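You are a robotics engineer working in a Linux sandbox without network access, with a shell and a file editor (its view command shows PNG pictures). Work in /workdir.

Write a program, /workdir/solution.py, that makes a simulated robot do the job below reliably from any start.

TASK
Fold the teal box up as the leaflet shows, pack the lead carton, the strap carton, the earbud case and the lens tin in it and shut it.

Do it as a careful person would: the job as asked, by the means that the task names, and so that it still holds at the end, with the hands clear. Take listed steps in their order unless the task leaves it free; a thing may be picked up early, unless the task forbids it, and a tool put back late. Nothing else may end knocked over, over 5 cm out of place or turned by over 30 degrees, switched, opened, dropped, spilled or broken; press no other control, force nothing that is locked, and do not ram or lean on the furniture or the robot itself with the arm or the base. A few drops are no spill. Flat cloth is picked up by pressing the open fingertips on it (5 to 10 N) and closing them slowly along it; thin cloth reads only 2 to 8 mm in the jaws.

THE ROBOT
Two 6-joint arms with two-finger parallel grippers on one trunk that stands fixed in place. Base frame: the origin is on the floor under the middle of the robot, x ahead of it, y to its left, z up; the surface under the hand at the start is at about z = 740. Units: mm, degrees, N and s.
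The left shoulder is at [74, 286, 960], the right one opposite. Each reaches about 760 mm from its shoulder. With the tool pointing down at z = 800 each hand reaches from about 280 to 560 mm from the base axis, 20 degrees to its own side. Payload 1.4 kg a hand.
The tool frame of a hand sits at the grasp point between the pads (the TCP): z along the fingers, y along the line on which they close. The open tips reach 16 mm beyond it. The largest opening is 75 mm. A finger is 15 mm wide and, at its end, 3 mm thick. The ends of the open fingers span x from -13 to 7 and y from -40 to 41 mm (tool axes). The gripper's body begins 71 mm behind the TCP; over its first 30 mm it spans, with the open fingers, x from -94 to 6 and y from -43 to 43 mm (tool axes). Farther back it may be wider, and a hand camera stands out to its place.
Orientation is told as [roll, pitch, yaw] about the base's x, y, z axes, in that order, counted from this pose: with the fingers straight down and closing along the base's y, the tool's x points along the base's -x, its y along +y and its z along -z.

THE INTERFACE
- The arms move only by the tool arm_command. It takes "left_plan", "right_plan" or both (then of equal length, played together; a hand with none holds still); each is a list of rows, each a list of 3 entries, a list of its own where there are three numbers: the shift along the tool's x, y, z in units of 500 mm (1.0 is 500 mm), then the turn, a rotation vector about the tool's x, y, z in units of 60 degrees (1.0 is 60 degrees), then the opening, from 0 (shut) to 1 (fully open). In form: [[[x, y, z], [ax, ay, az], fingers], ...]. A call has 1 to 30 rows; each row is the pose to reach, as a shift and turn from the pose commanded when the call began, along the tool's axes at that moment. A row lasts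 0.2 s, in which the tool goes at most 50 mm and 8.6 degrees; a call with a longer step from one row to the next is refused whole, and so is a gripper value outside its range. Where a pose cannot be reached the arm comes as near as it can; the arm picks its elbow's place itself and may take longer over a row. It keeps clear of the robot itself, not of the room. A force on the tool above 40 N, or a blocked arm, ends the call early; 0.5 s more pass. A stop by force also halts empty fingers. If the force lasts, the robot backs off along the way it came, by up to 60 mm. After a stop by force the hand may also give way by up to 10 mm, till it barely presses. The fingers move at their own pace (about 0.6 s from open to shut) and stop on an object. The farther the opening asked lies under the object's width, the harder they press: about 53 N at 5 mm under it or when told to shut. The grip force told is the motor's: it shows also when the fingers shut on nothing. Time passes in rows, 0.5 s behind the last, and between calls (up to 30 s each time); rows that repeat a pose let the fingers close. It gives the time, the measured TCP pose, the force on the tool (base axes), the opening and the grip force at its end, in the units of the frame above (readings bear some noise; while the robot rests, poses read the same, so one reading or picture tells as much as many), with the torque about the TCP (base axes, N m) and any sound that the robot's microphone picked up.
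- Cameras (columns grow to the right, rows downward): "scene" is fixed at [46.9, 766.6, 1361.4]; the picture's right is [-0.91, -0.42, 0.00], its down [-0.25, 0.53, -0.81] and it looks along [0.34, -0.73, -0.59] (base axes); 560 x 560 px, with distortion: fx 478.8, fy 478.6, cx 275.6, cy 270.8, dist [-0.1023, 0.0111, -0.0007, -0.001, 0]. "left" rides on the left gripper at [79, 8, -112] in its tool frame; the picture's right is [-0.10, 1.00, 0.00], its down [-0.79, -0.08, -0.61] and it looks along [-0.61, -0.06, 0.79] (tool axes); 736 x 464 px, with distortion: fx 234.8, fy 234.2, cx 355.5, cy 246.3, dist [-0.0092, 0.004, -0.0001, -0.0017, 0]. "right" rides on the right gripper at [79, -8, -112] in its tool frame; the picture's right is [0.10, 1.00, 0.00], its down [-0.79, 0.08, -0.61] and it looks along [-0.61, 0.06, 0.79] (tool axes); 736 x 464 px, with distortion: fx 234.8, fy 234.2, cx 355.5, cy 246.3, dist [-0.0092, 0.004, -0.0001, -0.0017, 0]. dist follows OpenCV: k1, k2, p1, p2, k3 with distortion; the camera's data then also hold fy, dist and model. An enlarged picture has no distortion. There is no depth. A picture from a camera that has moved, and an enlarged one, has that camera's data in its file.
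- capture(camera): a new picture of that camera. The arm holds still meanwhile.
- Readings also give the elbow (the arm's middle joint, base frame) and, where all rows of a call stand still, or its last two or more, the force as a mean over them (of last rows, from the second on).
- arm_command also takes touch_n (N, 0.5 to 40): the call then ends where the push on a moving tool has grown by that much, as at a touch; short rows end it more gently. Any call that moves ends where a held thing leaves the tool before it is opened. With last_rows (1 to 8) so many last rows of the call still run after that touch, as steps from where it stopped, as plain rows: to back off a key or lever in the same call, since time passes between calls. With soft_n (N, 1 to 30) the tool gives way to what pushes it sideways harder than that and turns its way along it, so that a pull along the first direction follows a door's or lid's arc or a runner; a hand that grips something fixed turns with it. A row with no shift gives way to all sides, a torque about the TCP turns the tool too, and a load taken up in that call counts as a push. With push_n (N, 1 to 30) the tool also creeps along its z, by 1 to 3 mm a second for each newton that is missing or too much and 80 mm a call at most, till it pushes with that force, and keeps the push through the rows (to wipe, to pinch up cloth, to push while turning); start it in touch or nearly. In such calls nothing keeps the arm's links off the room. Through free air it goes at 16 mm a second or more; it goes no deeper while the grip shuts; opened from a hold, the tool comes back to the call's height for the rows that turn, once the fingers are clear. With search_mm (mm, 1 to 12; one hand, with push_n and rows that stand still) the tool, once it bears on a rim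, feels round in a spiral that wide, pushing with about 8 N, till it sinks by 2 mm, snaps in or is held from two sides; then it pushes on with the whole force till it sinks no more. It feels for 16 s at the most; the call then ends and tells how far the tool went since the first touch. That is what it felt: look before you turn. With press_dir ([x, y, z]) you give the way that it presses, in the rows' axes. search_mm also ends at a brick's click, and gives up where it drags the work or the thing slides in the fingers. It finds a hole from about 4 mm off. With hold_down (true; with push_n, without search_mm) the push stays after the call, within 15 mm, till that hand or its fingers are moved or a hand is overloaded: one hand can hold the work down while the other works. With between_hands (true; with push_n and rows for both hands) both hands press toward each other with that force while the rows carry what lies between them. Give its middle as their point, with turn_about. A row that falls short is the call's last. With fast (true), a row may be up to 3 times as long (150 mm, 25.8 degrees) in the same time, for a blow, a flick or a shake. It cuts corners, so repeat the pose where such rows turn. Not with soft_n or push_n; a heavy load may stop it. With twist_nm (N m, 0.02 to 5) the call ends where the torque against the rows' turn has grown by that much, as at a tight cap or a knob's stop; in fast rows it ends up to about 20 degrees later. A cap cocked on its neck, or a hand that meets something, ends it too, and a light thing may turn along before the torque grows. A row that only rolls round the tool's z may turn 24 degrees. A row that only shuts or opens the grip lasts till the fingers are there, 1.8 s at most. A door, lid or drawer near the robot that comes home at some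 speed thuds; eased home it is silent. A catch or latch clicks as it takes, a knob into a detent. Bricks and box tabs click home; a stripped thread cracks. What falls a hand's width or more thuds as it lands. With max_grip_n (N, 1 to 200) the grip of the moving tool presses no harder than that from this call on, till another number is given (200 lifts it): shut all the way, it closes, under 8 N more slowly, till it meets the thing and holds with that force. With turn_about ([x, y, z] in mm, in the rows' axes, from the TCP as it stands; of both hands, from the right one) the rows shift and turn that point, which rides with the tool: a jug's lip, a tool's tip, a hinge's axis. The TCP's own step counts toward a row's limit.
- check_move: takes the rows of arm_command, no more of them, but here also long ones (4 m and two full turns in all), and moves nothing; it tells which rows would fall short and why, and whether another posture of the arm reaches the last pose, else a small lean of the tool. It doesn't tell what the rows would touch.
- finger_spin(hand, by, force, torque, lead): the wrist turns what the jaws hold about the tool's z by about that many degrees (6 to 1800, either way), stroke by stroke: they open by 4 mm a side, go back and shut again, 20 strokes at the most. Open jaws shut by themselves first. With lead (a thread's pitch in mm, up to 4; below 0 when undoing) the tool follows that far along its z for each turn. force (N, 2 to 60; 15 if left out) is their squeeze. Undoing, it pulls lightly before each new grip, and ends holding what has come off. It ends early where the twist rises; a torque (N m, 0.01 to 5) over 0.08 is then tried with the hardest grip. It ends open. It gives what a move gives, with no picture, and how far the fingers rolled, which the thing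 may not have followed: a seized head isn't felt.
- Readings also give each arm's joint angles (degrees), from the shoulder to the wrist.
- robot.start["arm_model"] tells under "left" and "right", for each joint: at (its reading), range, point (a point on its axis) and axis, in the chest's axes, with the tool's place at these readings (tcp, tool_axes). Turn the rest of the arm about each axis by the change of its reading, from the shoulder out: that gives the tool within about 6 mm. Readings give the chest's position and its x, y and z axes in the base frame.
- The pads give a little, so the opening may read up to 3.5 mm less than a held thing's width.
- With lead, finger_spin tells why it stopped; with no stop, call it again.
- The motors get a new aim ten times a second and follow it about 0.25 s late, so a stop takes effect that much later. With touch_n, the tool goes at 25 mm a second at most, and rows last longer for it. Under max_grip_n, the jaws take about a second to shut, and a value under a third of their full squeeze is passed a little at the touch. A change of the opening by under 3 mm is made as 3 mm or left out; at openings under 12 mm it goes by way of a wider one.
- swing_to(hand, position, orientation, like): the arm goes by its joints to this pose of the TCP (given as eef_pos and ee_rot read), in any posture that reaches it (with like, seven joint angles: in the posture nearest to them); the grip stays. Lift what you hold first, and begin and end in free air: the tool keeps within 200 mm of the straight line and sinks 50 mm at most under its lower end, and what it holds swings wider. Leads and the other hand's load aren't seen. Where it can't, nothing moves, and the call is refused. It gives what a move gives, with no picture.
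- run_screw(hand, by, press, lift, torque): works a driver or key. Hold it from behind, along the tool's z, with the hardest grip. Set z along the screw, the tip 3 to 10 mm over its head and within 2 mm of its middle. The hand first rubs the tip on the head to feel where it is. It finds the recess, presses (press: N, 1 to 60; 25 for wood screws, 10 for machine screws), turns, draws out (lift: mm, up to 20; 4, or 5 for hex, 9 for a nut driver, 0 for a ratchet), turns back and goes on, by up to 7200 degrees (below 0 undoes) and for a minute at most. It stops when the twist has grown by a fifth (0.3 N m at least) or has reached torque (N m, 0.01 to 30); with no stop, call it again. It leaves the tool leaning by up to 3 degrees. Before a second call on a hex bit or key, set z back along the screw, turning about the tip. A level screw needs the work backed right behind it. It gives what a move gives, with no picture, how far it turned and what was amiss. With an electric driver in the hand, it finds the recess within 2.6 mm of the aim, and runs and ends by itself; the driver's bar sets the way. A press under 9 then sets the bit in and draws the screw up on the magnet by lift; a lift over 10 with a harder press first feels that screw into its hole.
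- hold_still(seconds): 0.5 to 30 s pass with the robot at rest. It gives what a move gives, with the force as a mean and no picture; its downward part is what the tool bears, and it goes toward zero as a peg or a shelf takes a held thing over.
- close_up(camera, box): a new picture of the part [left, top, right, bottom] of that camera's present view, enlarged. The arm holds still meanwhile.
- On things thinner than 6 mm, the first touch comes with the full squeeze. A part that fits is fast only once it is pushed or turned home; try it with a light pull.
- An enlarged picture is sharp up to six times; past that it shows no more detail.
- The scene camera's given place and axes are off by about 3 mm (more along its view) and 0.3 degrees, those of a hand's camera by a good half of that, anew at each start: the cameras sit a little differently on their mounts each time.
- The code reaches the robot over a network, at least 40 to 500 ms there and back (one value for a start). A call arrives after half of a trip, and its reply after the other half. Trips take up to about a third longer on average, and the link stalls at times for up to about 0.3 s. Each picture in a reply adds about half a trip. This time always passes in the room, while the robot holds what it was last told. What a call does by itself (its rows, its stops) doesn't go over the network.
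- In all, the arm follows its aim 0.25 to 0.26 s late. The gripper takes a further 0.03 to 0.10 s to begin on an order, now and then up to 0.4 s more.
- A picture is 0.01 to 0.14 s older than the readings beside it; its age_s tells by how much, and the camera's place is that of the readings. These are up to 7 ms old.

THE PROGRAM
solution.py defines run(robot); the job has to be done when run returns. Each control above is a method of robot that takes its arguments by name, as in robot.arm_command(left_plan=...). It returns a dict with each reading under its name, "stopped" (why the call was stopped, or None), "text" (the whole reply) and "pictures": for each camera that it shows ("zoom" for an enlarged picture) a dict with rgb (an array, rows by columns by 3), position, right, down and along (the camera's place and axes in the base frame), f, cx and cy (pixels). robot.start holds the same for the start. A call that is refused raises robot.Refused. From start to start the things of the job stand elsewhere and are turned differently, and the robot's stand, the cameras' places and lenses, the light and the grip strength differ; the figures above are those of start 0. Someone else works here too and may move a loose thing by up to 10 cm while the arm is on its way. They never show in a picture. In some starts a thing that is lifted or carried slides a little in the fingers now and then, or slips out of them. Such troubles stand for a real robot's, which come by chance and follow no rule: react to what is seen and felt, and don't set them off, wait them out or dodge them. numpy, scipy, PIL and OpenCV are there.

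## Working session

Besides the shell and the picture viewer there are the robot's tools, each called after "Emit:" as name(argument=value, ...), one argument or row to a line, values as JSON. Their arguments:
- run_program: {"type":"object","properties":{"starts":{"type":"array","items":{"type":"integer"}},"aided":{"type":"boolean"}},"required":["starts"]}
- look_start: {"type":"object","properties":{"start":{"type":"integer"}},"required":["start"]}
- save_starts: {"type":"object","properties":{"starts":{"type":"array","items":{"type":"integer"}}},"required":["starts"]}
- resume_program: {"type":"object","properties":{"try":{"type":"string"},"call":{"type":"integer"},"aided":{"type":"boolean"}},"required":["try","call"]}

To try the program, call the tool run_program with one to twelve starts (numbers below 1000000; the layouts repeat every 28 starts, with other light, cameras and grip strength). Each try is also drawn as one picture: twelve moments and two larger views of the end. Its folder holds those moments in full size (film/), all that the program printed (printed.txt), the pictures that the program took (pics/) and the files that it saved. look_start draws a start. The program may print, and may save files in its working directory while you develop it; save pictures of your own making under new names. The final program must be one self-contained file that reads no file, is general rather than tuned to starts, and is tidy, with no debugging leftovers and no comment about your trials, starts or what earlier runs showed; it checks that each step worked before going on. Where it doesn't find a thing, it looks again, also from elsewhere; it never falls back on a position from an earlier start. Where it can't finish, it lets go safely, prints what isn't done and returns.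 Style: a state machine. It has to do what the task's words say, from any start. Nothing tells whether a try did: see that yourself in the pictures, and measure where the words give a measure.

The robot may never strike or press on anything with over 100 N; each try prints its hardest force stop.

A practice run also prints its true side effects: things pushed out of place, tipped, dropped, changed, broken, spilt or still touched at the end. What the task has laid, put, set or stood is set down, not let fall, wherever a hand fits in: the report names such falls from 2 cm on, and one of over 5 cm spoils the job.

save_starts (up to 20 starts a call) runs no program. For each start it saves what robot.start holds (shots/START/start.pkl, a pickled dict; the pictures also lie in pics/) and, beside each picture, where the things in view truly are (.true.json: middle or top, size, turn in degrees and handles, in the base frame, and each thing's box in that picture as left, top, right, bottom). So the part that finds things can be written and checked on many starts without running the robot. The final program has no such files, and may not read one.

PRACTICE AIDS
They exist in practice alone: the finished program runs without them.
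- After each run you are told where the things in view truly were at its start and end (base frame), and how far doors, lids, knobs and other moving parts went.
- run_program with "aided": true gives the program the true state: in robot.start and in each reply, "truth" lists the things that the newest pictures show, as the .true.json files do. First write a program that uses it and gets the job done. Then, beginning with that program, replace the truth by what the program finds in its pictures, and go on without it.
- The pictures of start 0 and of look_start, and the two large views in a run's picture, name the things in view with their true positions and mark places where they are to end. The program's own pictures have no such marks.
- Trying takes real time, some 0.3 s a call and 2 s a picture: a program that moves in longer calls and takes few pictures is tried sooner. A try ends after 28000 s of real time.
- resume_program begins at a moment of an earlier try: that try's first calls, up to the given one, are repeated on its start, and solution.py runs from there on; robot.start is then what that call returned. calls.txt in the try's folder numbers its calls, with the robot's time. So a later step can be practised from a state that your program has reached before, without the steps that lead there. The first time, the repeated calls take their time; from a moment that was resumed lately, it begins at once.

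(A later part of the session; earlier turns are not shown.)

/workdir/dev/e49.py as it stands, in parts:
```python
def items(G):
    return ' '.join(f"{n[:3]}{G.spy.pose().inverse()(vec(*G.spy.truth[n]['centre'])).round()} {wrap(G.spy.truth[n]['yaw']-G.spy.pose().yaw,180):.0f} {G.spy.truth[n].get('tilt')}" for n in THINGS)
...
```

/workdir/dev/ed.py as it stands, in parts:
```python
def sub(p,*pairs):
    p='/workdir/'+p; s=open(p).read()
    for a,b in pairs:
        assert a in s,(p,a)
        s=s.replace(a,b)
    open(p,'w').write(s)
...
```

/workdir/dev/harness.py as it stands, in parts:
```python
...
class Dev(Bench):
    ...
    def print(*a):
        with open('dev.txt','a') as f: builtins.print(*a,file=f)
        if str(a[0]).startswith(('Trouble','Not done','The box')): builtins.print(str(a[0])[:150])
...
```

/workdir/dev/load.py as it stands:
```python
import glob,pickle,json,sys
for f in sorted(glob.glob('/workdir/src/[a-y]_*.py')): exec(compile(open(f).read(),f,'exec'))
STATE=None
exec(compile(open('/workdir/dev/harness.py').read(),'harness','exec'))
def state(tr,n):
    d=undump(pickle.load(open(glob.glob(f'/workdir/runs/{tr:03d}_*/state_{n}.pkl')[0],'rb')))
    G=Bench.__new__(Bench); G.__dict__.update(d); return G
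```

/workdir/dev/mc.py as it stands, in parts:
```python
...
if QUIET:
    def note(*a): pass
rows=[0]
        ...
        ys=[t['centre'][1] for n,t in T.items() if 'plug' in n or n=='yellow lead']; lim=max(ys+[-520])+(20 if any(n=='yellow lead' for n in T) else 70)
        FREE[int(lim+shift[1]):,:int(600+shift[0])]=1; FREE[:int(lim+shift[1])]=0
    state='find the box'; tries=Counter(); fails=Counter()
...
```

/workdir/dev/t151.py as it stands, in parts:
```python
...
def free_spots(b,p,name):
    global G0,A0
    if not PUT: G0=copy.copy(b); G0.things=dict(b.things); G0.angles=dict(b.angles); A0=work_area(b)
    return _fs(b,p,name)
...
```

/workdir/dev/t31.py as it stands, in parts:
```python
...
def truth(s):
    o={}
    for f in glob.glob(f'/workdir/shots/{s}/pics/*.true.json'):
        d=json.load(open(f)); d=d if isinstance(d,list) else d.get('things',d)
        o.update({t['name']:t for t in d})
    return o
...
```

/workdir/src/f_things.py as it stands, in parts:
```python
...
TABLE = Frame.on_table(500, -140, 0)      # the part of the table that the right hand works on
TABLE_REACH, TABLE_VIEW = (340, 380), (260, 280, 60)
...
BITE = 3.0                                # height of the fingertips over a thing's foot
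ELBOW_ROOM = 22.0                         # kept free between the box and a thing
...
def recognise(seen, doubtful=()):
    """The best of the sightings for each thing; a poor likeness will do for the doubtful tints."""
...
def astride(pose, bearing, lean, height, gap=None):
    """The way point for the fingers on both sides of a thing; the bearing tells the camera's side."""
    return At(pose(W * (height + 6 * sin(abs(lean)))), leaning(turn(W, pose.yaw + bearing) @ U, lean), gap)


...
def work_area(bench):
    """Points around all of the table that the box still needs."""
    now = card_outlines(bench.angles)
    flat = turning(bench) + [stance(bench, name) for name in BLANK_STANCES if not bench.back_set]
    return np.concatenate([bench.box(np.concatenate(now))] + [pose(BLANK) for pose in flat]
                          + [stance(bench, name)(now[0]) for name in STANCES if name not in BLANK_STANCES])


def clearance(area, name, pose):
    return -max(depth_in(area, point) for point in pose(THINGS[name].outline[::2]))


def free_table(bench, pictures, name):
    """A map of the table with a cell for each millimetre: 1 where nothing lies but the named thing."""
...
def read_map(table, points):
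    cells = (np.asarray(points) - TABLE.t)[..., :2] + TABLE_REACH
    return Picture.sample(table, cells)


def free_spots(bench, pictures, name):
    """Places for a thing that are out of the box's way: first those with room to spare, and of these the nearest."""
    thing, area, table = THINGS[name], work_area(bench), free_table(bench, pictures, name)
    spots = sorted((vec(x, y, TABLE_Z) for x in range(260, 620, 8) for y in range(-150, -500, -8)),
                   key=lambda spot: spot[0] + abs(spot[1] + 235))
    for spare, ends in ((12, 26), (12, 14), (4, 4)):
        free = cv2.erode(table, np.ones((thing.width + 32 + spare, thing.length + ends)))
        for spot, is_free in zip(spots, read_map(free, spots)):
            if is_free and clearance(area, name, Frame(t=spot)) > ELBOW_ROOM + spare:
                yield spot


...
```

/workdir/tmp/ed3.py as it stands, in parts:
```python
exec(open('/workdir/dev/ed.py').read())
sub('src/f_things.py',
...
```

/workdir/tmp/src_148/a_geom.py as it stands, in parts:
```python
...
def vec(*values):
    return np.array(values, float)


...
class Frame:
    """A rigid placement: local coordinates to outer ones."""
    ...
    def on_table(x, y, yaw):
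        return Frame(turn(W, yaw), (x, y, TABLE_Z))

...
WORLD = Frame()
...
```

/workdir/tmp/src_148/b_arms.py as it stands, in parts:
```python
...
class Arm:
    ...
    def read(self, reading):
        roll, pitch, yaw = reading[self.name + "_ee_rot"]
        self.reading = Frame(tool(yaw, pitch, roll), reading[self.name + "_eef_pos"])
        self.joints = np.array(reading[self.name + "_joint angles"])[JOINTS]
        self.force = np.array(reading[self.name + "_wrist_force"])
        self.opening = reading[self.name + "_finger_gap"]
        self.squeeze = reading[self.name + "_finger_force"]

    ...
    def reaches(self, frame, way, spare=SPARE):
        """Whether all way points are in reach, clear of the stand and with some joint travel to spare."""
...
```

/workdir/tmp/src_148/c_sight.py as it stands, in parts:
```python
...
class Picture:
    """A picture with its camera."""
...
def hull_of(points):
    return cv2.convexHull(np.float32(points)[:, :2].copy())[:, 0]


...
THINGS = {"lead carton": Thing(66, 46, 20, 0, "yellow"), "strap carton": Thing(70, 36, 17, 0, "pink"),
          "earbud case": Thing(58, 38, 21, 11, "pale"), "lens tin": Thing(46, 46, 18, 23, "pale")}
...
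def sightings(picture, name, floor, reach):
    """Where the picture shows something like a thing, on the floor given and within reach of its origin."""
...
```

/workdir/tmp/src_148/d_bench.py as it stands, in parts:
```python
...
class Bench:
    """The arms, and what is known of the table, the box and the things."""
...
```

```bash
cd /workdir && ls runs | tail -30 | tr '\n' ' '; echo; for r in 132/127 131/99 ; do ls -d runs/*/*127* runs/*/*99* 2>/dev/null; break; done; python3 - <<'E'
import json
for s in (15,):
    import glob
    f=glob.glob(f'/workdir/shots/{s}/pics/*scene*.true.json')+glob.glob(f'/workdir/shots/{s}/*scene*.true.json')
    d=json.load(open(f[0]))
    print(f[0]); 
    for t in (d if isinstance(d,list) else d.get('things',d)): print(str(t)[:200])
E
```

```text
133_start135 133_start136 133_start137 133_start138 133_start139 133_start140 135_start137 136_start137 137_start137 138_start137 139_start137 140_start137 141_start137 142_start137 142_start141 142_start142 142_start143 142_start144 142_start145 142_start146 142_start147 142_start148 142_start149 142_start150 142_start151 144_start141 145_start141 146_start135 146_start151 147_start151 
runs/061_start26/fit_199.jpg
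runs/061_start26/look_199.pkl
runs/102_start0/fit_127.jpg
runs/102_start0/fit_199.jpg
runs/102_start0/look_127.pkl
runs/102_start0/look_199.pkl
runs/102_start0/state_127.pkl
runs/102_start26/fit_127.jpg
runs/102_start26/look_127.pkl
runs/102_start26/state_127.pkl
runs/103_start0/fit_199.jpg
runs/103_start0/look_199.pkl
runs/103_start1/fit_199.jpg
runs/103_start1/look_199.pkl
runs/103_start26/fit_299.jpg
runs/103_start26/look_299.pkl
runs/104_start1/fit_299.jpg
runs/104_start1/look_299.pkl
runs/104_start26/fit_099.jpg
runs/104_start26/look_099.pkl
runs/104_start4/fit_399.jpg
runs/104_start4/fit_499.jpg
runs/104_start4/look_399.pkl
runs/104_start4/look_499.pkl
runs/107_start7/fit_399.jpg
runs/107_start7/look_399.pkl
runs/107_start7/state_399.pkl
runs/108_start0/fit_127.jpg
runs/108_start0/fit_399.jpg
runs/108_start0/look_127.pkl
runs/108_start0/look_399.pkl
runs/108_start0/state_399.pkl
runs/108_start13/fit_299.jpg
runs/108_start13/fit_990.jpg
runs/108_start13/fit_994.jpg
runs/108_start13/fit_998.jpg
runs/108_start13/look_299.pkl
runs/108_start13/look_990.pkl
runs/108_start13/look_994.pkl
runs/108_start13/look_998.pkl
runs/108_start13/state_998.pkl
runs/108_start18/fit_199.jpg
runs/108_start18/look_199.pkl
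runs/108_start21/fit_127.jpg
runs/108_start21/fit_299.jpg
runs/108_start21/fit_993.jpg
runs/108_start21/look_127.pkl
runs/108_start21/look_299.pkl
runs/108_start21/look_993.pkl
runs/108_start4/fit_999.jpg
runs/108_start4/look_999.pkl
runs/108_start4/state_999.pkl
runs/109_start21/fit_199.jpg
runs/109_start21/fit_399.jpg
runs/109_start21/look_199.pkl
runs/109_start21/look_399.pkl
runs/109_start24/fit_399.jpg
runs/109_start24/fit_499.jpg
runs/109_start24/look_399.pkl
runs/109_start24/look_499.pkl
runs/109_start24/state_399.pkl
runs/109_start24/state_699.pkl
runs/109_start31/fit_1099.jpg
runs/109_start31/fit_991.jpg
runs/109_start31/fit_995.jpg
runs/109_start31/look_1099.pkl
runs/109_start31/look_991.pkl
runs/109_start31/look_995.pkl
runs/109_start31/state_1099.pkl
runs/109_start31/state_991.pkl
runs/109_start39/fit_199.jpg
runs/109_start39/fit_799.jpg
runs/109_start39/look_199.pkl
runs/109_start39/look_799.pkl
runs/109_start39/view_0599.pkl
runs/109_start4/fit_399.jpg
runs/109_start4/look_399.pkl
runs/109_start42/fit_399.jpg
runs/109_start42/fit_799.jpg
runs/109_start42/look_399.pkl
runs/109_start42/look_799.pkl
runs/109_start42/state_799.pkl
runs/109_start43/fit_127.jpg
runs/109_start43/look_127.pkl
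runs/109_start43/state_599.pkl
runs/109_start50/fit_199.jpg
runs/109_start50/fit_899.jpg
runs/109_start50/look_199.pkl
runs/109_start50/look_899.pkl
runs/118_start14/fit_127.jpg
runs/118_start14/fit_199.jpg
runs/118_start14/look_199.pkl
runs/118_start14/view_127.pkl
runs/118_start16/fit_399.jpg
runs/118_start16/fit_991.jpg
runs/118_start16/fit_994.jpg
runs/118_start16/fit_999.jpg
runs/118_start16/look_399.pkl
runs/118_start16/look_991.pkl
runs/118_start16/look_999.pkl
runs/118_start16/state_995.pkl
runs/118_start16/view_994.pkl
runs/118_start2/fit_199.jpg
runs/118_start2/fit_799.jpg
runs/118_start2/look_199.pkl
runs/118_start2/look_799.pkl
runs/118_start23/fit_499.jpg
runs/118_start23/look_499.pkl
runs/118_start23/state_599.pkl
runs/118_start23/state_899.pkl
runs/118_start25/fit_499.jpg
runs/118_start25/fit_599.jpg
runs/118_start25/look_499.pkl
runs/118_start25/view_599.pkl
runs/118_start5/fit_599.jpg
runs/118_start5/look_599.pkl
runs/118_start7/fit_699.jpg
runs/118_start7/view_699.pkl
runs/118_start9/fit_127.jpg
runs/118_start9/look_127.pkl
runs/122_start0/fit_127.jpg
runs/122_start0/look_127.pkl
runs/122_start0/state_499.pkl
runs/122_start10/fit_199.jpg
runs/122_start10/look_199.pkl
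runs/122_start11/fit_127.jpg
runs/122_start11/fit_699.jpg
runs/122_start11/look_127.pkl
runs/122_start11/look_699.pkl
runs/122_start15/fit_499.jpg
runs/122_start15/look_499.pkl
runs/122_start15/state_399.pkl
runs/122_start19/state_599.pkl
runs/122_start20/fit_699.jpg
runs/122_start20/view_699.pkl
runs/122_start23/fit_399.jpg
runs/122_start23/look_399.pkl
runs/122_start7/fit_199.jpg
runs/122_start7/fit_399.jpg
runs/122_start7/fit_990.jpg
runs/122_start7/fit_996.jpg
runs/122_start7/look_199.pkl
runs/122_start7/look_399.pkl
runs/122_start7/look_990.pkl
runs/122_start7/look_996.pkl
/workdir/shots/15/pics/000_scene.true.json
{'name': 'teal box', 'centre': [503.0, 228.0, 741.0], 'size': [193.0, 153.0, 3.0], 'yaw': -13.0, 'tilt': 0, 'foot_top_z': [740.0, 743.0], 'box': [162, 273, 283, 371]}
{'name': 'lead carton', 'centre': [417.0, -166.0, 750.0], 'size': [66.0, 46.0, 20.0], 'yaw': 10.0, 'tilt': 0, 'foot_top_z': [740.0, 760.0], 'box': [354, 209, 371, 231]}
{'name': 'teal box inside', 'top': [504.0, 229.0, 743.0], 'size': [166.0, 116.0], 'yaw': -13.0}
{'name': 'strap carton', 'centre': [390.0, -9.0, 748.0], 'size': [70.0, 36.0, 17.0], 'yaw': 159.0, 'tilt': 0, 'foot_top_z': [740.0, 757.0], 'box': [313, 253, 346, 282]}
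{'name': 'earbud case', 'centre': [631.0, -14.0, 750.0], 'size': [58.0, 38.0, 21.0], 'yaw': -103.0, 'tilt': 0, 'foot_top_z': [740.0, 761.0], 'box': [225, 209, 251, 233]}
{'name': 'lens tin', 'centre': [504.0, -85.0, 749.0], 'size': [46.0, 46.0, 18.0], 'yaw': 103.0, 'tilt': 0, 'foot_top_z': [740.0, 758.0], 'box': [293, 216, 305, 225]}
{'name': 'yellow lead', 'centre': [437.0, -335.0, 742.0], 'corners': [[539.0, -359.0, 744.0], [539.0, -311.0, 744.0], [353.0, -317.0, 742.0], [351.0, -355.0, 742.0]], 'top_z': 744.0}
{'name': 'teal box left front ear', 'centre': [360.0, 155.0, 741.0], 'handles': [[366.0, 131.0, 741.0]], 'moves': 'turns', 'axis': [-0.97, 0.22, 0.0], 'pivot': [366.0, 184.0, 741.0], 'now': -0.0, 'shu
{'name': 'small red plug', 'centre': [557.0, -421.0, 744.0], 'size': [13.0, 8.0, 40.0], 'yaw': -90.0, 'tilt': 90, 'foot_top_z': [740.0, 748.0]}
{'name': 'teal box left side', 'centre': [383.0, 255.0, 741.0], 'moves': 'turns', 'axis': [0.22, 0.97, 0.0], 'pivot': [409.0, 249.0, 741.0], 'now': 0.0, 'shut_open': [90.0, 0.0], 'box': [226, 326, 301
{'name': 'large yellow plug', 'centre': [558.0, -359.0, 744.0], 'size': [16.0, 9.0, 42.0], 'yaw': -90.0, 'tilt': 90, 'foot_top_z': [740.0, 749.0]}
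{'name': 'teal box front wall', 'centre': [480.0, 127.0, 741.0], 'moves': 'turns', 'axis': [-0.97, 0.22, 0.0], 'pivot': [486.0, 153.0, 741.0], 'now': -0.0, 'shut_open': [90.0, 0.0], 'box': [220, 260, 
{'name': 'teal box wall top', 'centre': [474.0, 98.0, 741.0], 'moves': 'turns', 'axis': [-0.97, 0.22, 0.0], 'pivot': [474.0, 101.0, 741.0], 'now': -0.0, 'shut_open': [90.0, 0.0], 'box': [239, 259, 302
{'name': 'small yellow plug', 'centre': [557.0, -311.0, 744.0], 'size': [13.0, 8.0, 40.0], 'yaw': -90.0, 'tilt': 90, 'foot_top_z': [740.0, 748.0]}
{'name': 'teal box inner wall', 'centre': [467.0, 69.0, 741.0], 'handles': [[463.0, 52.0, 741.0]], 'moves': 'turns', 'axis': [-0.97, 0.22, 0.0], 'pivot': [473.0, 95.0, 741.0], 'now': -0.0, 'shut_open'
{'name': 'teal box left back ear', 'centre': [406.0, 355.0, 741.0], 'handles': [[422.0, 375.0, 741.0]], 'moves': 'turns', 'axis': [0.97, -0.22, 0.0], 'pivot': [399.0, 327.0, 741.0], 'now': 0.0, 'shut_
```

```bash
cd /workdir && ls -d runs/*start127 runs/*start99 runs/*start43 runs/*start15; ls runs/132_start127 runs/132_start127/pics 2>/dev/null | head -30; cat dev/pics.py; grep -n "ELBOW_ROOM" src/*.py; sed -n 224,300p src/f_things.py
```

```text
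runs/109_start43
runs/122_start15
runs/123_start99
runs/132_start127
runs/132_start127:
calls.txt
film
film.png
pics
printed.txt
solution.py

runs/132_start127/pics:
000_left.json
000_left.png
000_right.json
000_right.png
000_scene.json
000_scene.png
005_scene.json
005_scene.png
006_zoom.json
006_zoom.png
009_left.json
009_left.png
011_left.json
011_left.png
014_left.json
014_left.png
016_left.json
016_left.png
019_left.json
019_left.png
025_right.json
"""python3 dev/pics.py run start first last [step] : contact sheet of the program's own pictures"""
import sys,glob,cv2,numpy as np,os
d=f'/workdir/runs/{int(sys.argv[1]):03d}_start{sys.argv[2]}/pics/'; fs=sorted(f for f in os.listdir(d) if f.endswith('png') and not f.startswith('000'))
fs=[f for f in fs if int(sys.argv[3])<=int(f.split('_')[0])<=int(sys.argv[4])][::int(sys.argv[5]) if len(sys.argv)>5 else 1]
H=int(os.environ.get('H',390)); ims=[]
for f in fs[:12]:
    im=((cv2.imread(d+f)/255.)**.8*255).astype(np.uint8); im=cv2.resize(im,(int(im.shape[1]*H/im.shape[0]),H),interpolation=cv2.INTER_AREA); cv2.putText(im,f,(4,16),0,.55,(0,255,255),2); ims.append(im)
rows=[[]]
for im in ims:
    if sum(i.shape[1] for i in rows[-1])+im.shape[1]>1600: rows.append([])
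    rows[-1].append(im)
rows=[np.hstack(r) for r in rows]; W=max(r.shape[1] for r in rows)
cv2.imwrite('/workdir/tmp/a.png',np.vstack([np.pad(r,((0,0),(0,W-r.shape[1]),(0,0))) for r in rows])); print(len(fs))
src/f_things.py:9:ELBOW_ROOM = 22.0                         # kept free between the box and a thing
src/f_things.py:156:            if is_free and clearance(area, name, Frame(t=spot)) > ELBOW_ROOM + spare:
src/f_things.py:234:        in_the_way = [name for name, pose in bench.things.items() if clearance(area, name, pose) < ELBOW_ROOM or cut_off(name)]
    bench.rise(arm, 80)


def clear_way(bench):
    """Take the things off the part of the table that the box needs, and fetch those that it will put out of reach."""
    def cut_off(name):
        return screens(bench, stance(bench, "lid"), name) and not grips_for(bench, bench.right, name, ASIDE_LEANS)

    for _ in range(20):
        pictures, area = survey(bench), work_area(bench)
        in_the_way = [name for name, pose in bench.things.items() if clearance(area, name, pose) < ELBOW_ROOM or cut_off(name)]
        if not in_the_way:
            return
        shoulder = bench.right.chain.points[0]
        put_aside(bench, pictures, min(in_the_way, key=lambda name: np.linalg.norm(bench.things[name].t - shoulder)))
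    raise Trouble("the things do not get out of the box's way")


def place_for(name, bearing):
    return Frame(turn(W, heading(NEAR) - bearing), (*PLACES[name], CARD))


def take_stock(bench):
    """See which things lie in the box, with the right hand's camera."""
    arm = bench.right
    bench.travel(arm, bench.drawn_in(arm, At(vec(0, 0, 100), leaning(NEAR, 5), OPEN)), 100)
    bench.look(arm)
    floor = bench.box @ Frame(t=W * CARD)
    picture = bench.arms.picture(arm.name)
    seen = [sighting for name in THINGS for sighting in sightings(picture, name, floor, (125, 110))]
    found = recognise(seen, doubtful=("yellow", "pink"))
    bench.packed = {name for name, own in found.items() if (np.abs(floor.inverse()(own.pose.t)) < (85, 65, 1)).all()}


def pack_one(bench):
    """Put the next thing in the box, or else where that can be done from; one that keeps failing has to wait."""
    arm, pictures = bench.right, survey(bench)
    if not bench.things:
        raise Trouble("nowhere to be seen: " + ", ".join(name for name in THINGS if name not in bench.packed))
    name = min((name for name in THINGS if name in bench.things), key=lambda name: bench.turns[name] // 3)
    bench.turns[name] += 1
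    for bearing, lean in grips_for(bench, arm, name, (8, 14, 20, 0)):
        place = place_for(name, bearing)
        if arm.reaches(bench.box, [astride(place, bearing, lean, height) for height in (BITE, 80)]):
            pick_up(bench, arm, name, bearing, lean)
            bench.travel(arm, astride(place, bearing, lean, 74), 74)
            bench.look(arm)
            set_down(bench, arm, name, place, bearing, lean)
            return take_stock(bench)
    put_aside(bench, pictures, name)
    stand_tray(bench)


def pack(bench):
    stand_tray(bench)
    take_stock(bench)
    for _ in range(24):
        if len(bench.packed) == len(THINGS):
            return
        pack_one(bench)
    raise Trouble("not all things are in the box")
```

```bash
cd /workdir && python3 - <<'E'
import os,cv2,numpy as np
ims=[]
for d in ('132_start127','123_start99'):
    fs=sorted((f for f in os.listdir(f'runs/{d}/pics') if f.endswith('zoom.png')),key=lambda f:int(f.split('_')[0]))
    print(d,fs[:16])
    row=[]
    for f in (fs[1],fs[4],fs[7]):
        im=cv2.imread(f'runs/{d}/pics/{f}'); im=((im/255.)**.8*255).astype(np.uint8); im=cv2.resize(im,(int(im.shape[1]*400/im.shape[0]),400)); cv2.putText(im,f,(4,16),0,.55,(0,255,255),2); row.append(im)
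    ims.append(np.hstack(row))
W=max(i.shape[1] for i in ims)
cv2.imwrite('tmp/a.png',np.vstack([np.pad(r,((0,0),(0,W-r.shape[1]),(0,0))) for r in ims]))
E
cat runs/132_start127/printed.txt | head -20
```

```text
132_start127 ['006_zoom.png', '040_zoom.png', '042_zoom.png', '044_zoom.png', '045_zoom.png', '069_zoom.png', '092_zoom.png', '115_zoom.png', '128_zoom.png', '194_zoom.png', '201_zoom.png', '216_zoom.png', '256_zoom.png', '262_zoom.png', '272_zoom.png', '283_zoom.png']
123_start99 ['006_zoom.png', '040_zoom.png', '042_zoom.png', '044_zoom.png', '045_zoom.png', '069_zoom.png', '092_zoom.png', '116_zoom.png', '128_zoom.png', '139_zoom.png', '161_zoom.png', '191_zoom.png', '274_zoom.png', '280_zoom.png', '311_zoom.png', '349_zoom.png']
The box is folded, packed and shut.
```

View /workdir/tmp/a.png

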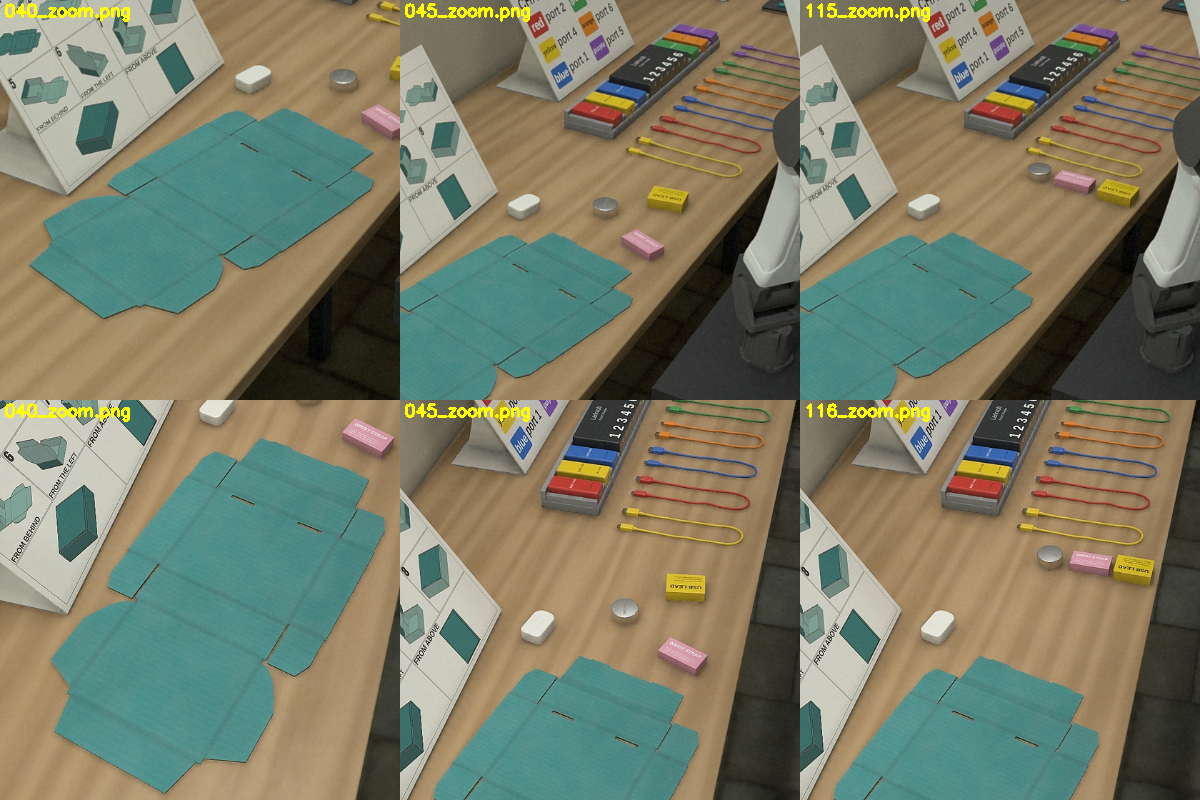

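```bash
cd /workdir && python3 - <<'E'
import os,cv2,numpy as np
ims=[]
for d,ns in (('132_start127',(128,194,201)),('123_start99',(139,161,191))):
    row=[]
    for n in ns:
        f=f'{n}_zoom.png'
        im=cv2.imread(f'runs/{d}/pics/{f}'); im=((im/255.)**.8*255).astype(np.uint8); im=cv2.resize(im,(int(im.shape[1]*480/im.shape[0]),480)); cv2.putText(im,f,(4,16),0,.55,(0,255,255),2); row.append(im)
    ims.append(np.hstack(row))
W=max(i.shape[1] for i in ims)
cv2.imwrite('tmp/a.png',np.vstack([np.pad(r,((0,0),(0,W-r.shape[1]),(0,0))) for r in ims]))
E
```

```text
(no output)
```

View /workdir/tmp/a.png

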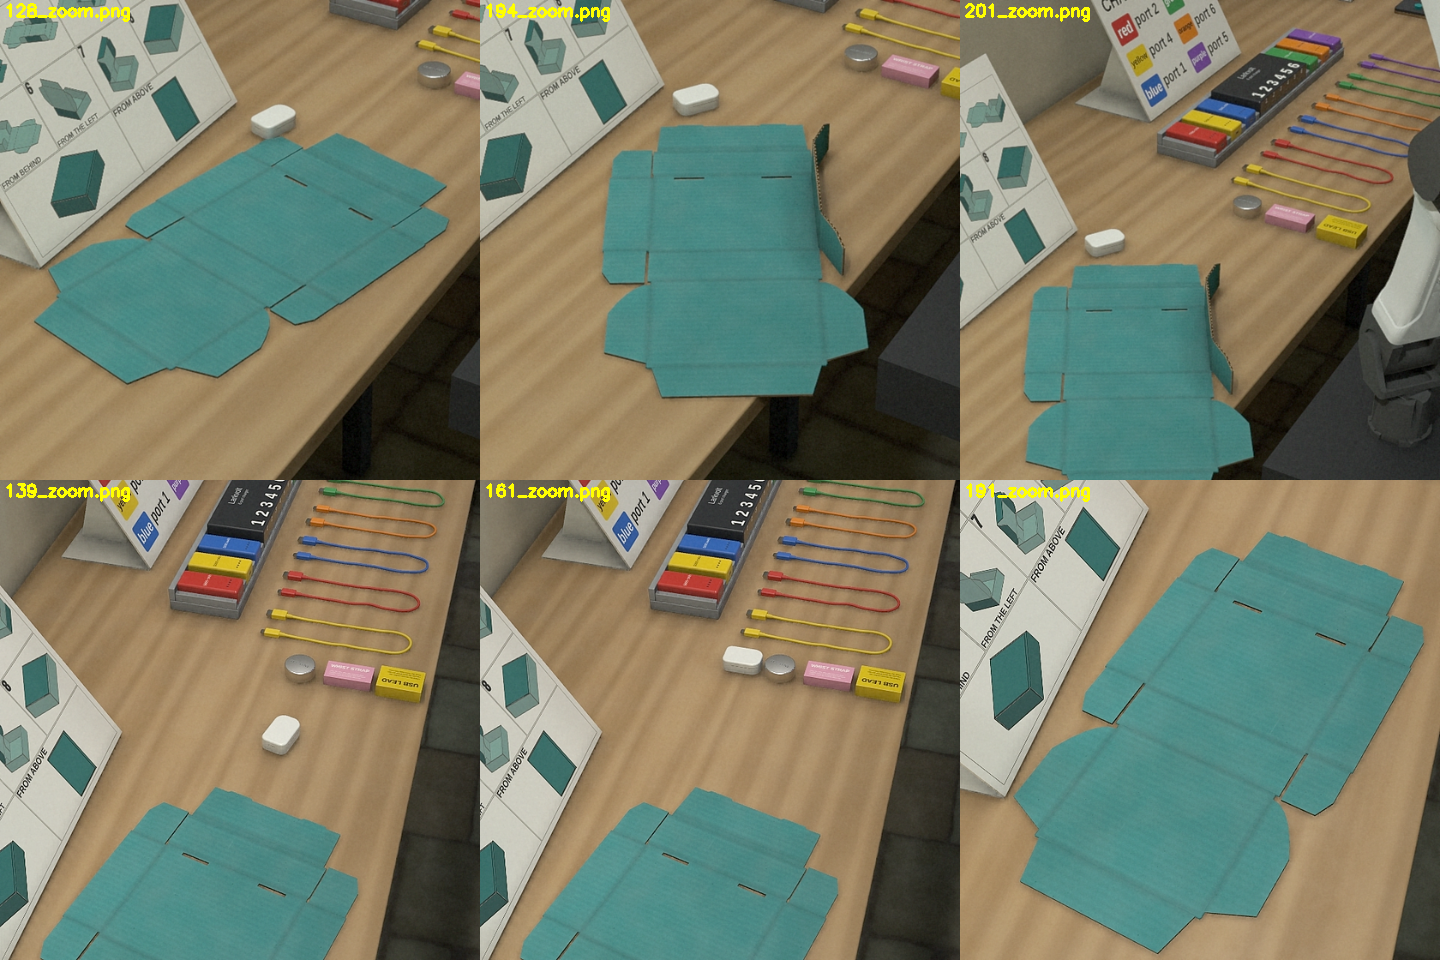

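```bash
cd /workdir && grep -n "def depth_in" -A6 src/a_geom.py src/*.py | head -12; python3 - <<'E'
exec(open('/workdir/dev/ed.py').read())
sub('src/f_things.py',('''    """Places for a thing that are out of the box's way: first those with room to spare, and of these the nearest."""
''','''    """Places for a thing that are out of the box's way, nearest first; wide gaps are left only where room is plenty."""
'''),('''    for spare, ends in ((12, 26), (12, 14), (4, 4)):
        free = cv2.erode(table, np.ones((thing.width + 32 + spare, thing.length + ends)))
        for spot, is_free in zip(spots, read_map(free, spots)):
            if is_free and clearance(area, name, Frame(t=spot)) > ELBOW_ROOM + spare:
                yield spot
''','''    for spare, ends, plenty in ((12, 26, 100), (12, 12, 0), (4, 4, 0)):
        free = cv2.erode(table, np.ones((thing.width + 32 + spare, thing.length + ends)))
        found = [spot for spot, is_free in zip(spots, read_map(free, spots))
                 if is_free and clearance(area, name, Frame(t=spot)) > ELBOW_ROOM + spare]
        note("spots", name, ends, len(found))
        yield from found if len(found) > plenty else ()
'''))
E
sed 's/def note(\*a): pass/def note(*a): a[0]=="spots" and print("   ",a,flush=True)/' dev/mc.py > dev/mc2.py
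(time SEEDS='[15,3]' python3 dev/mc2.py 0 0 1.0 -t) > tmp/m1.txt 2>&1 &
(time SEEDS='[11,23]' python3 dev/mc2.py 0 0 1.0 -t) > tmp/m2.txt 2>&1; wait; cat tmp/m1.txt tmp/m2.txt
```

```text
src/c_sight.py:81:def depth_in(points, point):
src/c_sight.py-82-    """How far a point lies within the hull of the points, seen from above; below 0 outside of it."""
src/c_sight.py-83-    return cv2.pointPolygonTest(hull_of(points), (float(point[0]), float(point[1])), True)
src/c_sight.py-84-
src/c_sight.py-85-
src/c_sight.py-86-def filled(shape, *polygons):
src/c_sight.py-87-    canvas = np.zeros(shape, np.uint8)
    ('spots', 'lead carton', 26, 21)
    ('spots', 'lead carton', 12, 25)
    ('spots', 'strap carton', 26, 26)
    ('spots', 'strap carton', 12, 32)
    ('spots', 'lens tin', 26, 36)
    ('spots', 'lens tin', 12, 39)
    ('spots', 'earbud case', 26, 0)
    ('spots', 'earbud case', 12, 0)
    ('spots', 'earbud case', 4, 0)
    ('spots', 'earbud case', 26, 0)
    ('spots', 'earbud case', 12, 0)
    ('spots', 'earbud case', 4, 0)
    ('spots', 'earbud case', 26, 0)
    ('spots', 'earbud case', 12, 0)
    ('spots', 'earbud case', 4, 0)
    ('spots', 'earbud case', 26, 0)
    ('spots', 'earbud case', 12, 0)
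    ('spots', 'earbud case', 4, 0)
    ('spots', 'earbud case', 26, 0)
    ('spots', 'earbud case', 12, 0)
    ('spots', 'earbud case', 4, 0)
    ('spots', 'earbud case', 26, 0)
    ('spots', 'earbud case', 12, 0)
    ('spots', 'earbud case', 4, 0)
    ('spots', 'earbud case', 26, 0)
    ('spots', 'earbud case', 12, 0)
    ('spots', 'earbud case', 4, 0)
    ('spots', 'earbud case', 26, 0)
    ('spots', 'earbud case', 12, 0)
    ('spots', 'earbud case', 4, 0)
    ('spots', 'earbud case', 26, 0)
    ('spots', 'earbud case', 12, 0)
    ('spots', 'earbud case', 4, 0)
    ('spots', 'earbud case', 26, 0)
    ('spots', 'earbud case', 12, 0)
    ('spots', 'earbud case', 4, 0)
    ('spots', 'earbud case', 26, 0)
    ('spots', 'earbud case', 12, 0)
    ('spots', 'earbud case', 4, 0)
    ('spots', 'earbud case', 26, 0)
    ('spots', 'earbud case', 12, 0)
    ('spots', 'earbud case', 4, 0)
    ('spots', 'earbud case', 26, 0)
    ('spots', 'earbud case', 12, 0)
    ('spots', 'earbud case', 4, 0)
    ('spots', 'earbud case', 26, 0)
    ('spots', 'earbud case', 12, 0)
    ('spots', 'earbud case', 4, 0)
    ('spots', 'earbud case', 26, 0)
    ('spots', 'earbud case', 12, 0)
    ('spots', 'earbud case', 4, 0)
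    ('spots', 'earbud case', 26, 0)
    ('spots', 'earbud case', 12, 0)
    ('spots', 'earbud case', 4, 0)
15 15 310 FAIL ['RAKE-earb0(29, -90, 0.0)[-187.  -56.]', 'RAKE-earb0(60, 0, 20.0)[-114.  -37.]'] ('fold the near side wall', 'fold_side/clear_way/put_aside', 'there is no room for the earbud case')x8 (array([-2.1, -0.7,  1.4, -1.2,  0.7,  1.7]), array([-2.2,  0.2,  0.5,  4.8,  1. , -1.1]), array([502., 218., 740.]), -11)
    ('spots', 'lead carton', 26, 776)
    ('spots', 'strap carton', 26, 729)
    ('spots', 'earbud case', 26, 667)
    ('spots', 'lens tin', 26, 579)
3 3 252 ok ['RAKE-lens0(29, -90, 0.0)[-204.  -49.]'] 

real	0m28.031s
user	0m27.348s
sys	0m0.283s
    ('spots', 'strap carton', 26, 501)
    ('spots', 'earbud case', 26, 480)
    ('spots', 'lens tin', 26, 397)
    ('spots', 'lead carton', 26, 296)
11 11 293 ok ['RAKE-lead0(29, -90, 0.0)[-179.  -18.]'] 
    ('spots', 'earbud case', 26, 574)
23 23 276 ok ['RAKE-earb0(29, -90, 0.0)[-209.  -23.]', 'RAKE-earb0(60, 0, 20.0)[-119.  -16.]'] 

real	0m34.205s
user	0m33.254s
sys	0m0.223s
```

```bash
cd /workdir && cat dev/t31.py | head -20; grep -n "class Picture" -A22 src/c_sight.py; grep -n "def survey" -A22 src/f_things.py; grep -n "def grips_for" -A16 src/f_things.py; grep -n "ASIDE_LEANS =" src/*.py; cat runs/123_start99/pics/139_zoom.json | head -c 600
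```

```text
exec(open('/workdir/dev/load.py').read())
def truth(s):
    o={}
    for f in glob.glob(f'/workdir/shots/{s}/pics/*.true.json'):
        d=json.load(open(f)); d=d if isinstance(d,list) else d.get('things',d)
        o.update({t['name']:t for t in d})
    return o
if __name__=='__main__':
  ims=[]; K=.19
  P=lambda p:(int((560-p[1])*K),int((900-p[0])*K))
  for s in range(28):
    T=truth(s); im=np.full((int(780*K),int(1140*K),3),255,np.uint8); b=T['teal box']; F=Frame.on_table(*b['centre'][:2],b['yaw'])
    for p in PANELS.values(): cv2.polylines(im,[np.array([P(F(vec(*q,0))) for q in p.outline])],True,(150,150,0))
    for n,c in (('lead carton',(0,200,230)),('strap carton',(180,100,255)),('earbud case',(200,0,0)),('lens tin',(90,90,90))):
        t=T[n]; G=Frame.on_table(*t['centre'][:2],t['yaw']); a,bb=t['size'][:2]
        cv2.fillPoly(im,[np.array([P(G(vec(i*a/2,j*bb/2,0))) for i,j in((1,1),(1,-1),(-1,-1),(-1,1))])],c)
    for n,t in T.items():
        if 'plug' in n or n=='yellow lead': cv2.circle(im,P(t['centre']),2,(0,0,255),-1)
        if n=='leaflet': cv2.circle(im,P(t['centre']),4,(0,0,0),1)
    cv2.circle(im,P((60,-300)),int(470*K),(200,200,200)); cv2.circle(im,P((60,300)),int(470*K),(200,200,200)); cv2.line(im,P((120,0)),P((900,0)),(220,220,220))
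3:class Picture:
4-    """A picture with its camera."""
5-
6-    def __init__(self, data):
7-        self.rgb = data["rgb"]
8-        self.height, self.width = self.rgb.shape[:2]
9-        self.camera = Frame(np.array([data["right"], data["down"], data["along"]]).T, data["position"])
10-        self.focal = vec(data["f"], data.get("fy", data["f"]))
11-        self.centre = vec(data["cx"], data["cy"])
12-        self.dist = np.array(data.get("dist", np.zeros(5)), float)
13-        smooth = cv2.GaussianBlur(self.rgb.astype(np.float32), (0, 0), 0.6)
14-        self.teal = (smooth[..., 1:].mean(-1) - smooth[..., 0]) / (smooth.mean(-1) + 12)
15-        grey = (np.abs(self.teal - 0.04) < 0.19) & (smooth.mean(-1) < 95)
16-        self.veil = cv2.morphologyEx(grey.astype(np.float32), cv2.MORPH_OPEN, np.ones((5, 5)))     # the grippers
17-
18-    def project(self, points):
19-        local = (np.asarray(points, float) - self.camera.t) @ self.camera.R
20-        depth = np.maximum(local[..., 2], 1.0)
21-        x, y = local[..., 0] / depth, local[..., 1] / depth
22-        k1, k2, p1, p2, k3 = self.dist
23-        r2 = x * x + y * y
24-        k = 1 + k1 * r2 + k2 * r2 ** 2 + k3 * r2 ** 3
25-        bent = np.stack([x * k + 2 * p1 * x * y + p2 * (r2 + 2 * x * x),
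27:def survey(bench):
28-    """Find the things that are not yet packed, and return the pictures taken for that.
29-
30-    Things that lie close together or half hidden are known by their outlines, where they were last seen.
31-    The right hand's camera looks for those that are not sure, and for those at which the hand has just missed.
32-    """
33-    loose, floor = [name for name in THINGS if name not in bench.packed], bench.box(card_outlines(bench.angles)[0])
34-
35-    def seen_in(picture):
36-        seen = [sighting for name in loose for sighting in sightings(picture, name, TABLE, TABLE_REACH)]
37-        for name in set(loose) & set(bench.things):
38-            pose = outlined(picture, THINGS[name], bench.things[name], 0.85)
39-            seen.append(Sighting(name, pose, SURE) if pose else Sighting(name, bench.things[name], 0.8))
40-        return [sighting for sighting in seen if not (bench.packed and depth_in(floor, sighting.pose.t) > 0)]
41-
42-    pictures = [bench.overview(TABLE.t, TABLE_VIEW)]
43-    seen = [sighting._replace(likeness=min(sighting.likeness, 0.82)) if bench.misses[sighting.name] % 2 else sighting
44-            for sighting in seen_in(pictures[0])]
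45-    for place in VIEWPOINTS:
46-        if sum(sighting.likeness >= SURE for sighting in recognise(seen).values()) == len(loose):
47-            break
48-        pictures.append(bench.view_from(bench.right, *place))
49-        seen += seen_in(pictures[-1])
68:def grips_for(bench, arm, name, leans):
69-    """The bearings and leans with which the hand reaches a thing, the best first."""
70-    pose = bench.things[name]
71-    bearings = np.arange(0, 360, 30 if THINGS[name].round else 180)
72-    others = [other(THINGS[key].outline) for key, other in bench.things.items() if key != name]
73-
74-    def room(bearing):
75-        tips = pose(np.outer((-38, 38), turn(W, bearing) @ V))
76-        return min([-depth_in(outline, tip) for outline in others for tip in tips] + [14])
77-
78-    grips = sorted(product(bearings, leans), key=lambda grip: (-room(grip[0]), leans.index(grip[1])))
79-    return [(bearing, lean) for bearing, lean in grips
80-            if arm.reaches(WORLD, [astride(pose, bearing, lean, height) for height in (BITE, 60)])]
81-
82-
83-def pick_up(bench, arm, name, bearing, lean):
84-    thing = THINGS[name]
src/f_things.py:11:ASIDE_LEANS = (10, 0, 20, 28, -10, -20)
{"position": [284.9, 750.6, 1556.9], "right": [-0.9703, -0.2421, 0.0], "down": [-0.1907, 0.7646, -0.6157], "along": [0.149, -0.5974, -0.788], "f": 979.2, "cx": 321.7, "cy": 450.8, "age_s": 0.128}
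```

```bash
cd /workdir && cat > dev/t152.py <<'E'
__name__='x'; exec(open('/workdir/dev/t31.py').read())
def note(*a): print(a)
def pic(f):
    d=json.load(open(f+'.json')); d['rgb']=cv2.imread(f+'.png')[...,::-1]; return Picture(d)
ims=[]
for f in ('runs/123_start99/pics/116_zoom','runs/132_start127/pics/115_zoom'):
    class Fake: start=pickle.load(open(f'/workdir/shots/15/start.pkl','rb')); Refused=KeyError
    T=truth(15); G=Bench(Fake); b=T['teal box']; G.box=Frame.on_table(*b['centre'][:2],b['yaw']); G.edge=310
    p=pic(f); seen=[s for n in THINGS for s in sightings(p,n,TABLE,TABLE_REACH)]
    G.things={k:s.pose for k,s in recognise(seen).items()}; print({k:v.t.round() for k,v in G.things.items()})
    shift=vec(*TABLE_REACH,0)-TABLE.t; im=cv2.cvtColor(free_table(G,[p],'earbud case')*120,cv2.COLOR_GRAY2BGR); cv2.polylines(im,[hull_of(work_area(G)+shift).astype(np.int32)],True,(0,0,255))
    for s in free_spots(G,[p],'earbud case'):
        ok=[l for l in (10,20,28,35) if G.right.reaches(WORLD,[astride(Frame(t=s),180,l,h) for h in (BITE,70)])]
        print(s[:2],ok); cv2.circle(im,tuple((s+shift)[:2].astype(int)),1,(0,255,0))
    ims.append(im[::-1])
cv2.imwrite('/workdir/tmp/a.png',np.hstack(ims))
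E
python3 dev/t152.py | head -70
```

```text
('seen', 'earb 0.98', 'stra 0.98', 'lens 0.97', 'lead 0.96')
{'earbud case': array([630., -14., 740.]), 'strap carton': array([ 420., -238.,  740.]), 'lens tin': array([ 494., -234.,  740.]), 'lead carton': array([ 343., -237.,  740.])}
('spots', 'earbud case', 26, 67)
('spots', 'earbud case', 12, 79)
[ 556. -238.] [20, 28, 35]
[ 556. -230.] [20, 28, 35]
[ 556. -246.] [20, 28, 35]
[ 564. -238.] [20, 28, 35]
[ 556. -222.] [20, 28, 35]
[ 564. -230.] [20, 28, 35]
[ 556. -254.] [20, 28, 35]
[ 564. -246.] [20, 28, 35]
[ 572. -238.] [20, 28, 35]
[ 556. -214.] [20, 28, 35]
[ 564. -222.] [20, 28, 35]
[ 572. -230.] [20, 28, 35]
[ 556. -262.] [20, 28, 35]
[ 564. -254.] [20, 28, 35]
[ 572. -246.] [20, 28, 35]
[ 580. -238.] [20, 28, 35]
[ 556. -206.] [20, 28, 35]
[ 564. -214.] [20, 28, 35]
[ 572. -222.] [20, 28, 35]
[ 580. -230.] [20, 28, 35]
[ 564. -262.] [20, 28, 35]
[ 572. -254.] [20, 28, 35]
[ 580. -246.] [20, 28, 35]
[ 588. -238.] [20, 28, 35]
[ 564. -206.] [20, 28, 35]
[ 572. -214.] [20, 28, 35]
[ 580. -222.] [20, 28, 35]
[ 588. -230.] [20, 28, 35]
[ 572. -262.] [20, 28, 35]
[ 580. -254.] [20, 28, 35]
[ 588. -246.] [20, 28, 35]
[ 596. -238.] [28, 35]
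[ 572. -206.] [20, 28, 35]
[ 580. -214.] [20, 28, 35]
[ 588. -222.] [20, 28, 35]
[ 596. -230.] [28, 35]
[ 580. -262.] [20, 28, 35]
[ 588. -254.] [20, 28, 35]
[ 596. -246.] [28, 35]
[ 604. -238.] [28, 35]
[ 572. -198.] [20, 28, 35]
[ 580. -206.] [20, 28, 35]
[ 588. -214.] [20, 28, 35]
[ 596. -222.] [28, 35]
[ 604. -230.] [28, 35]
[ 588. -262.] [20, 28, 35]
[ 596. -254.] [28, 35]
[ 604. -246.] [28, 35]
[ 612. -238.] [28, 35]
[ 580. -198.] [20, 28, 35]
[ 588. -206.] [28, 35]
[ 596. -214.] [28, 35]
[ 604. -222.] [28, 35]
[ 612. -230.] [28, 35]
[ 596. -262.] [28, 35]
[ 604. -254.] [28, 35]
[ 612. -246.] [28, 35]
[ 588. -198.] [28, 35]
[ 596. -206.] [28, 35]
[ 604. -214.] [28, 35]
[ 612. -222.] [28, 35]
[ 604. -262.] [28, 35]
[ 612. -254.] [28, 35]
[ 588. -190.] [28, 35]
[ 596. -198.] [28, 35]
[ 604. -206.] [28, 35]
```

```bash
cd /workdir && python3 - <<'E'
exec(open('/workdir/dev/ed.py').read())
sub('src/f_things.py',('((12, 26, 100), (12, 12, 0), (4, 4, 0))','((12, 26, 200), (12, 12, 0), (4, 4, 0))'),('''        note("spots", name, ends, len(found))
''',''))
E
sed -i 's/:int(600+shift\[0\])\]=1/:int(645+shift[0])]=1/' dev/mc.py
(SEEDS='[15]' python3 dev/mc.py 0 0 1.0 -t) > tmp/m1.txt 2>&1 &
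(SEEDS='[43]' python3 dev/mc.py 0 0 1.0 -t) > tmp/m2.txt 2>&1; wait; cat tmp/m1.txt tmp/m2.txt
python3 dev/build.py && cp solution.py tmp/final_149.py && rm -rf tmp/src_149 && cp -r src tmp/src_149 && wc -l solution.py && grep -c "truth\|note(" solution.py
```

```text
15 15 310 ok ['RAKE-earb0(29, -90, 0.0)[-187.  -56.]', 'RAKE-earb0(60, 0, 20.0)[-114.  -37.]'] 
43 15 305 ok ['RAKE-earb0(29, -90, 0.0)[-187.  -56.]', 'RAKE-earb0(60, 0, 20.0)[-114.  -37.]'] 
undefined set()
2379 lines; longest 130 ; over 130: 0
2379 solution.py
0
```

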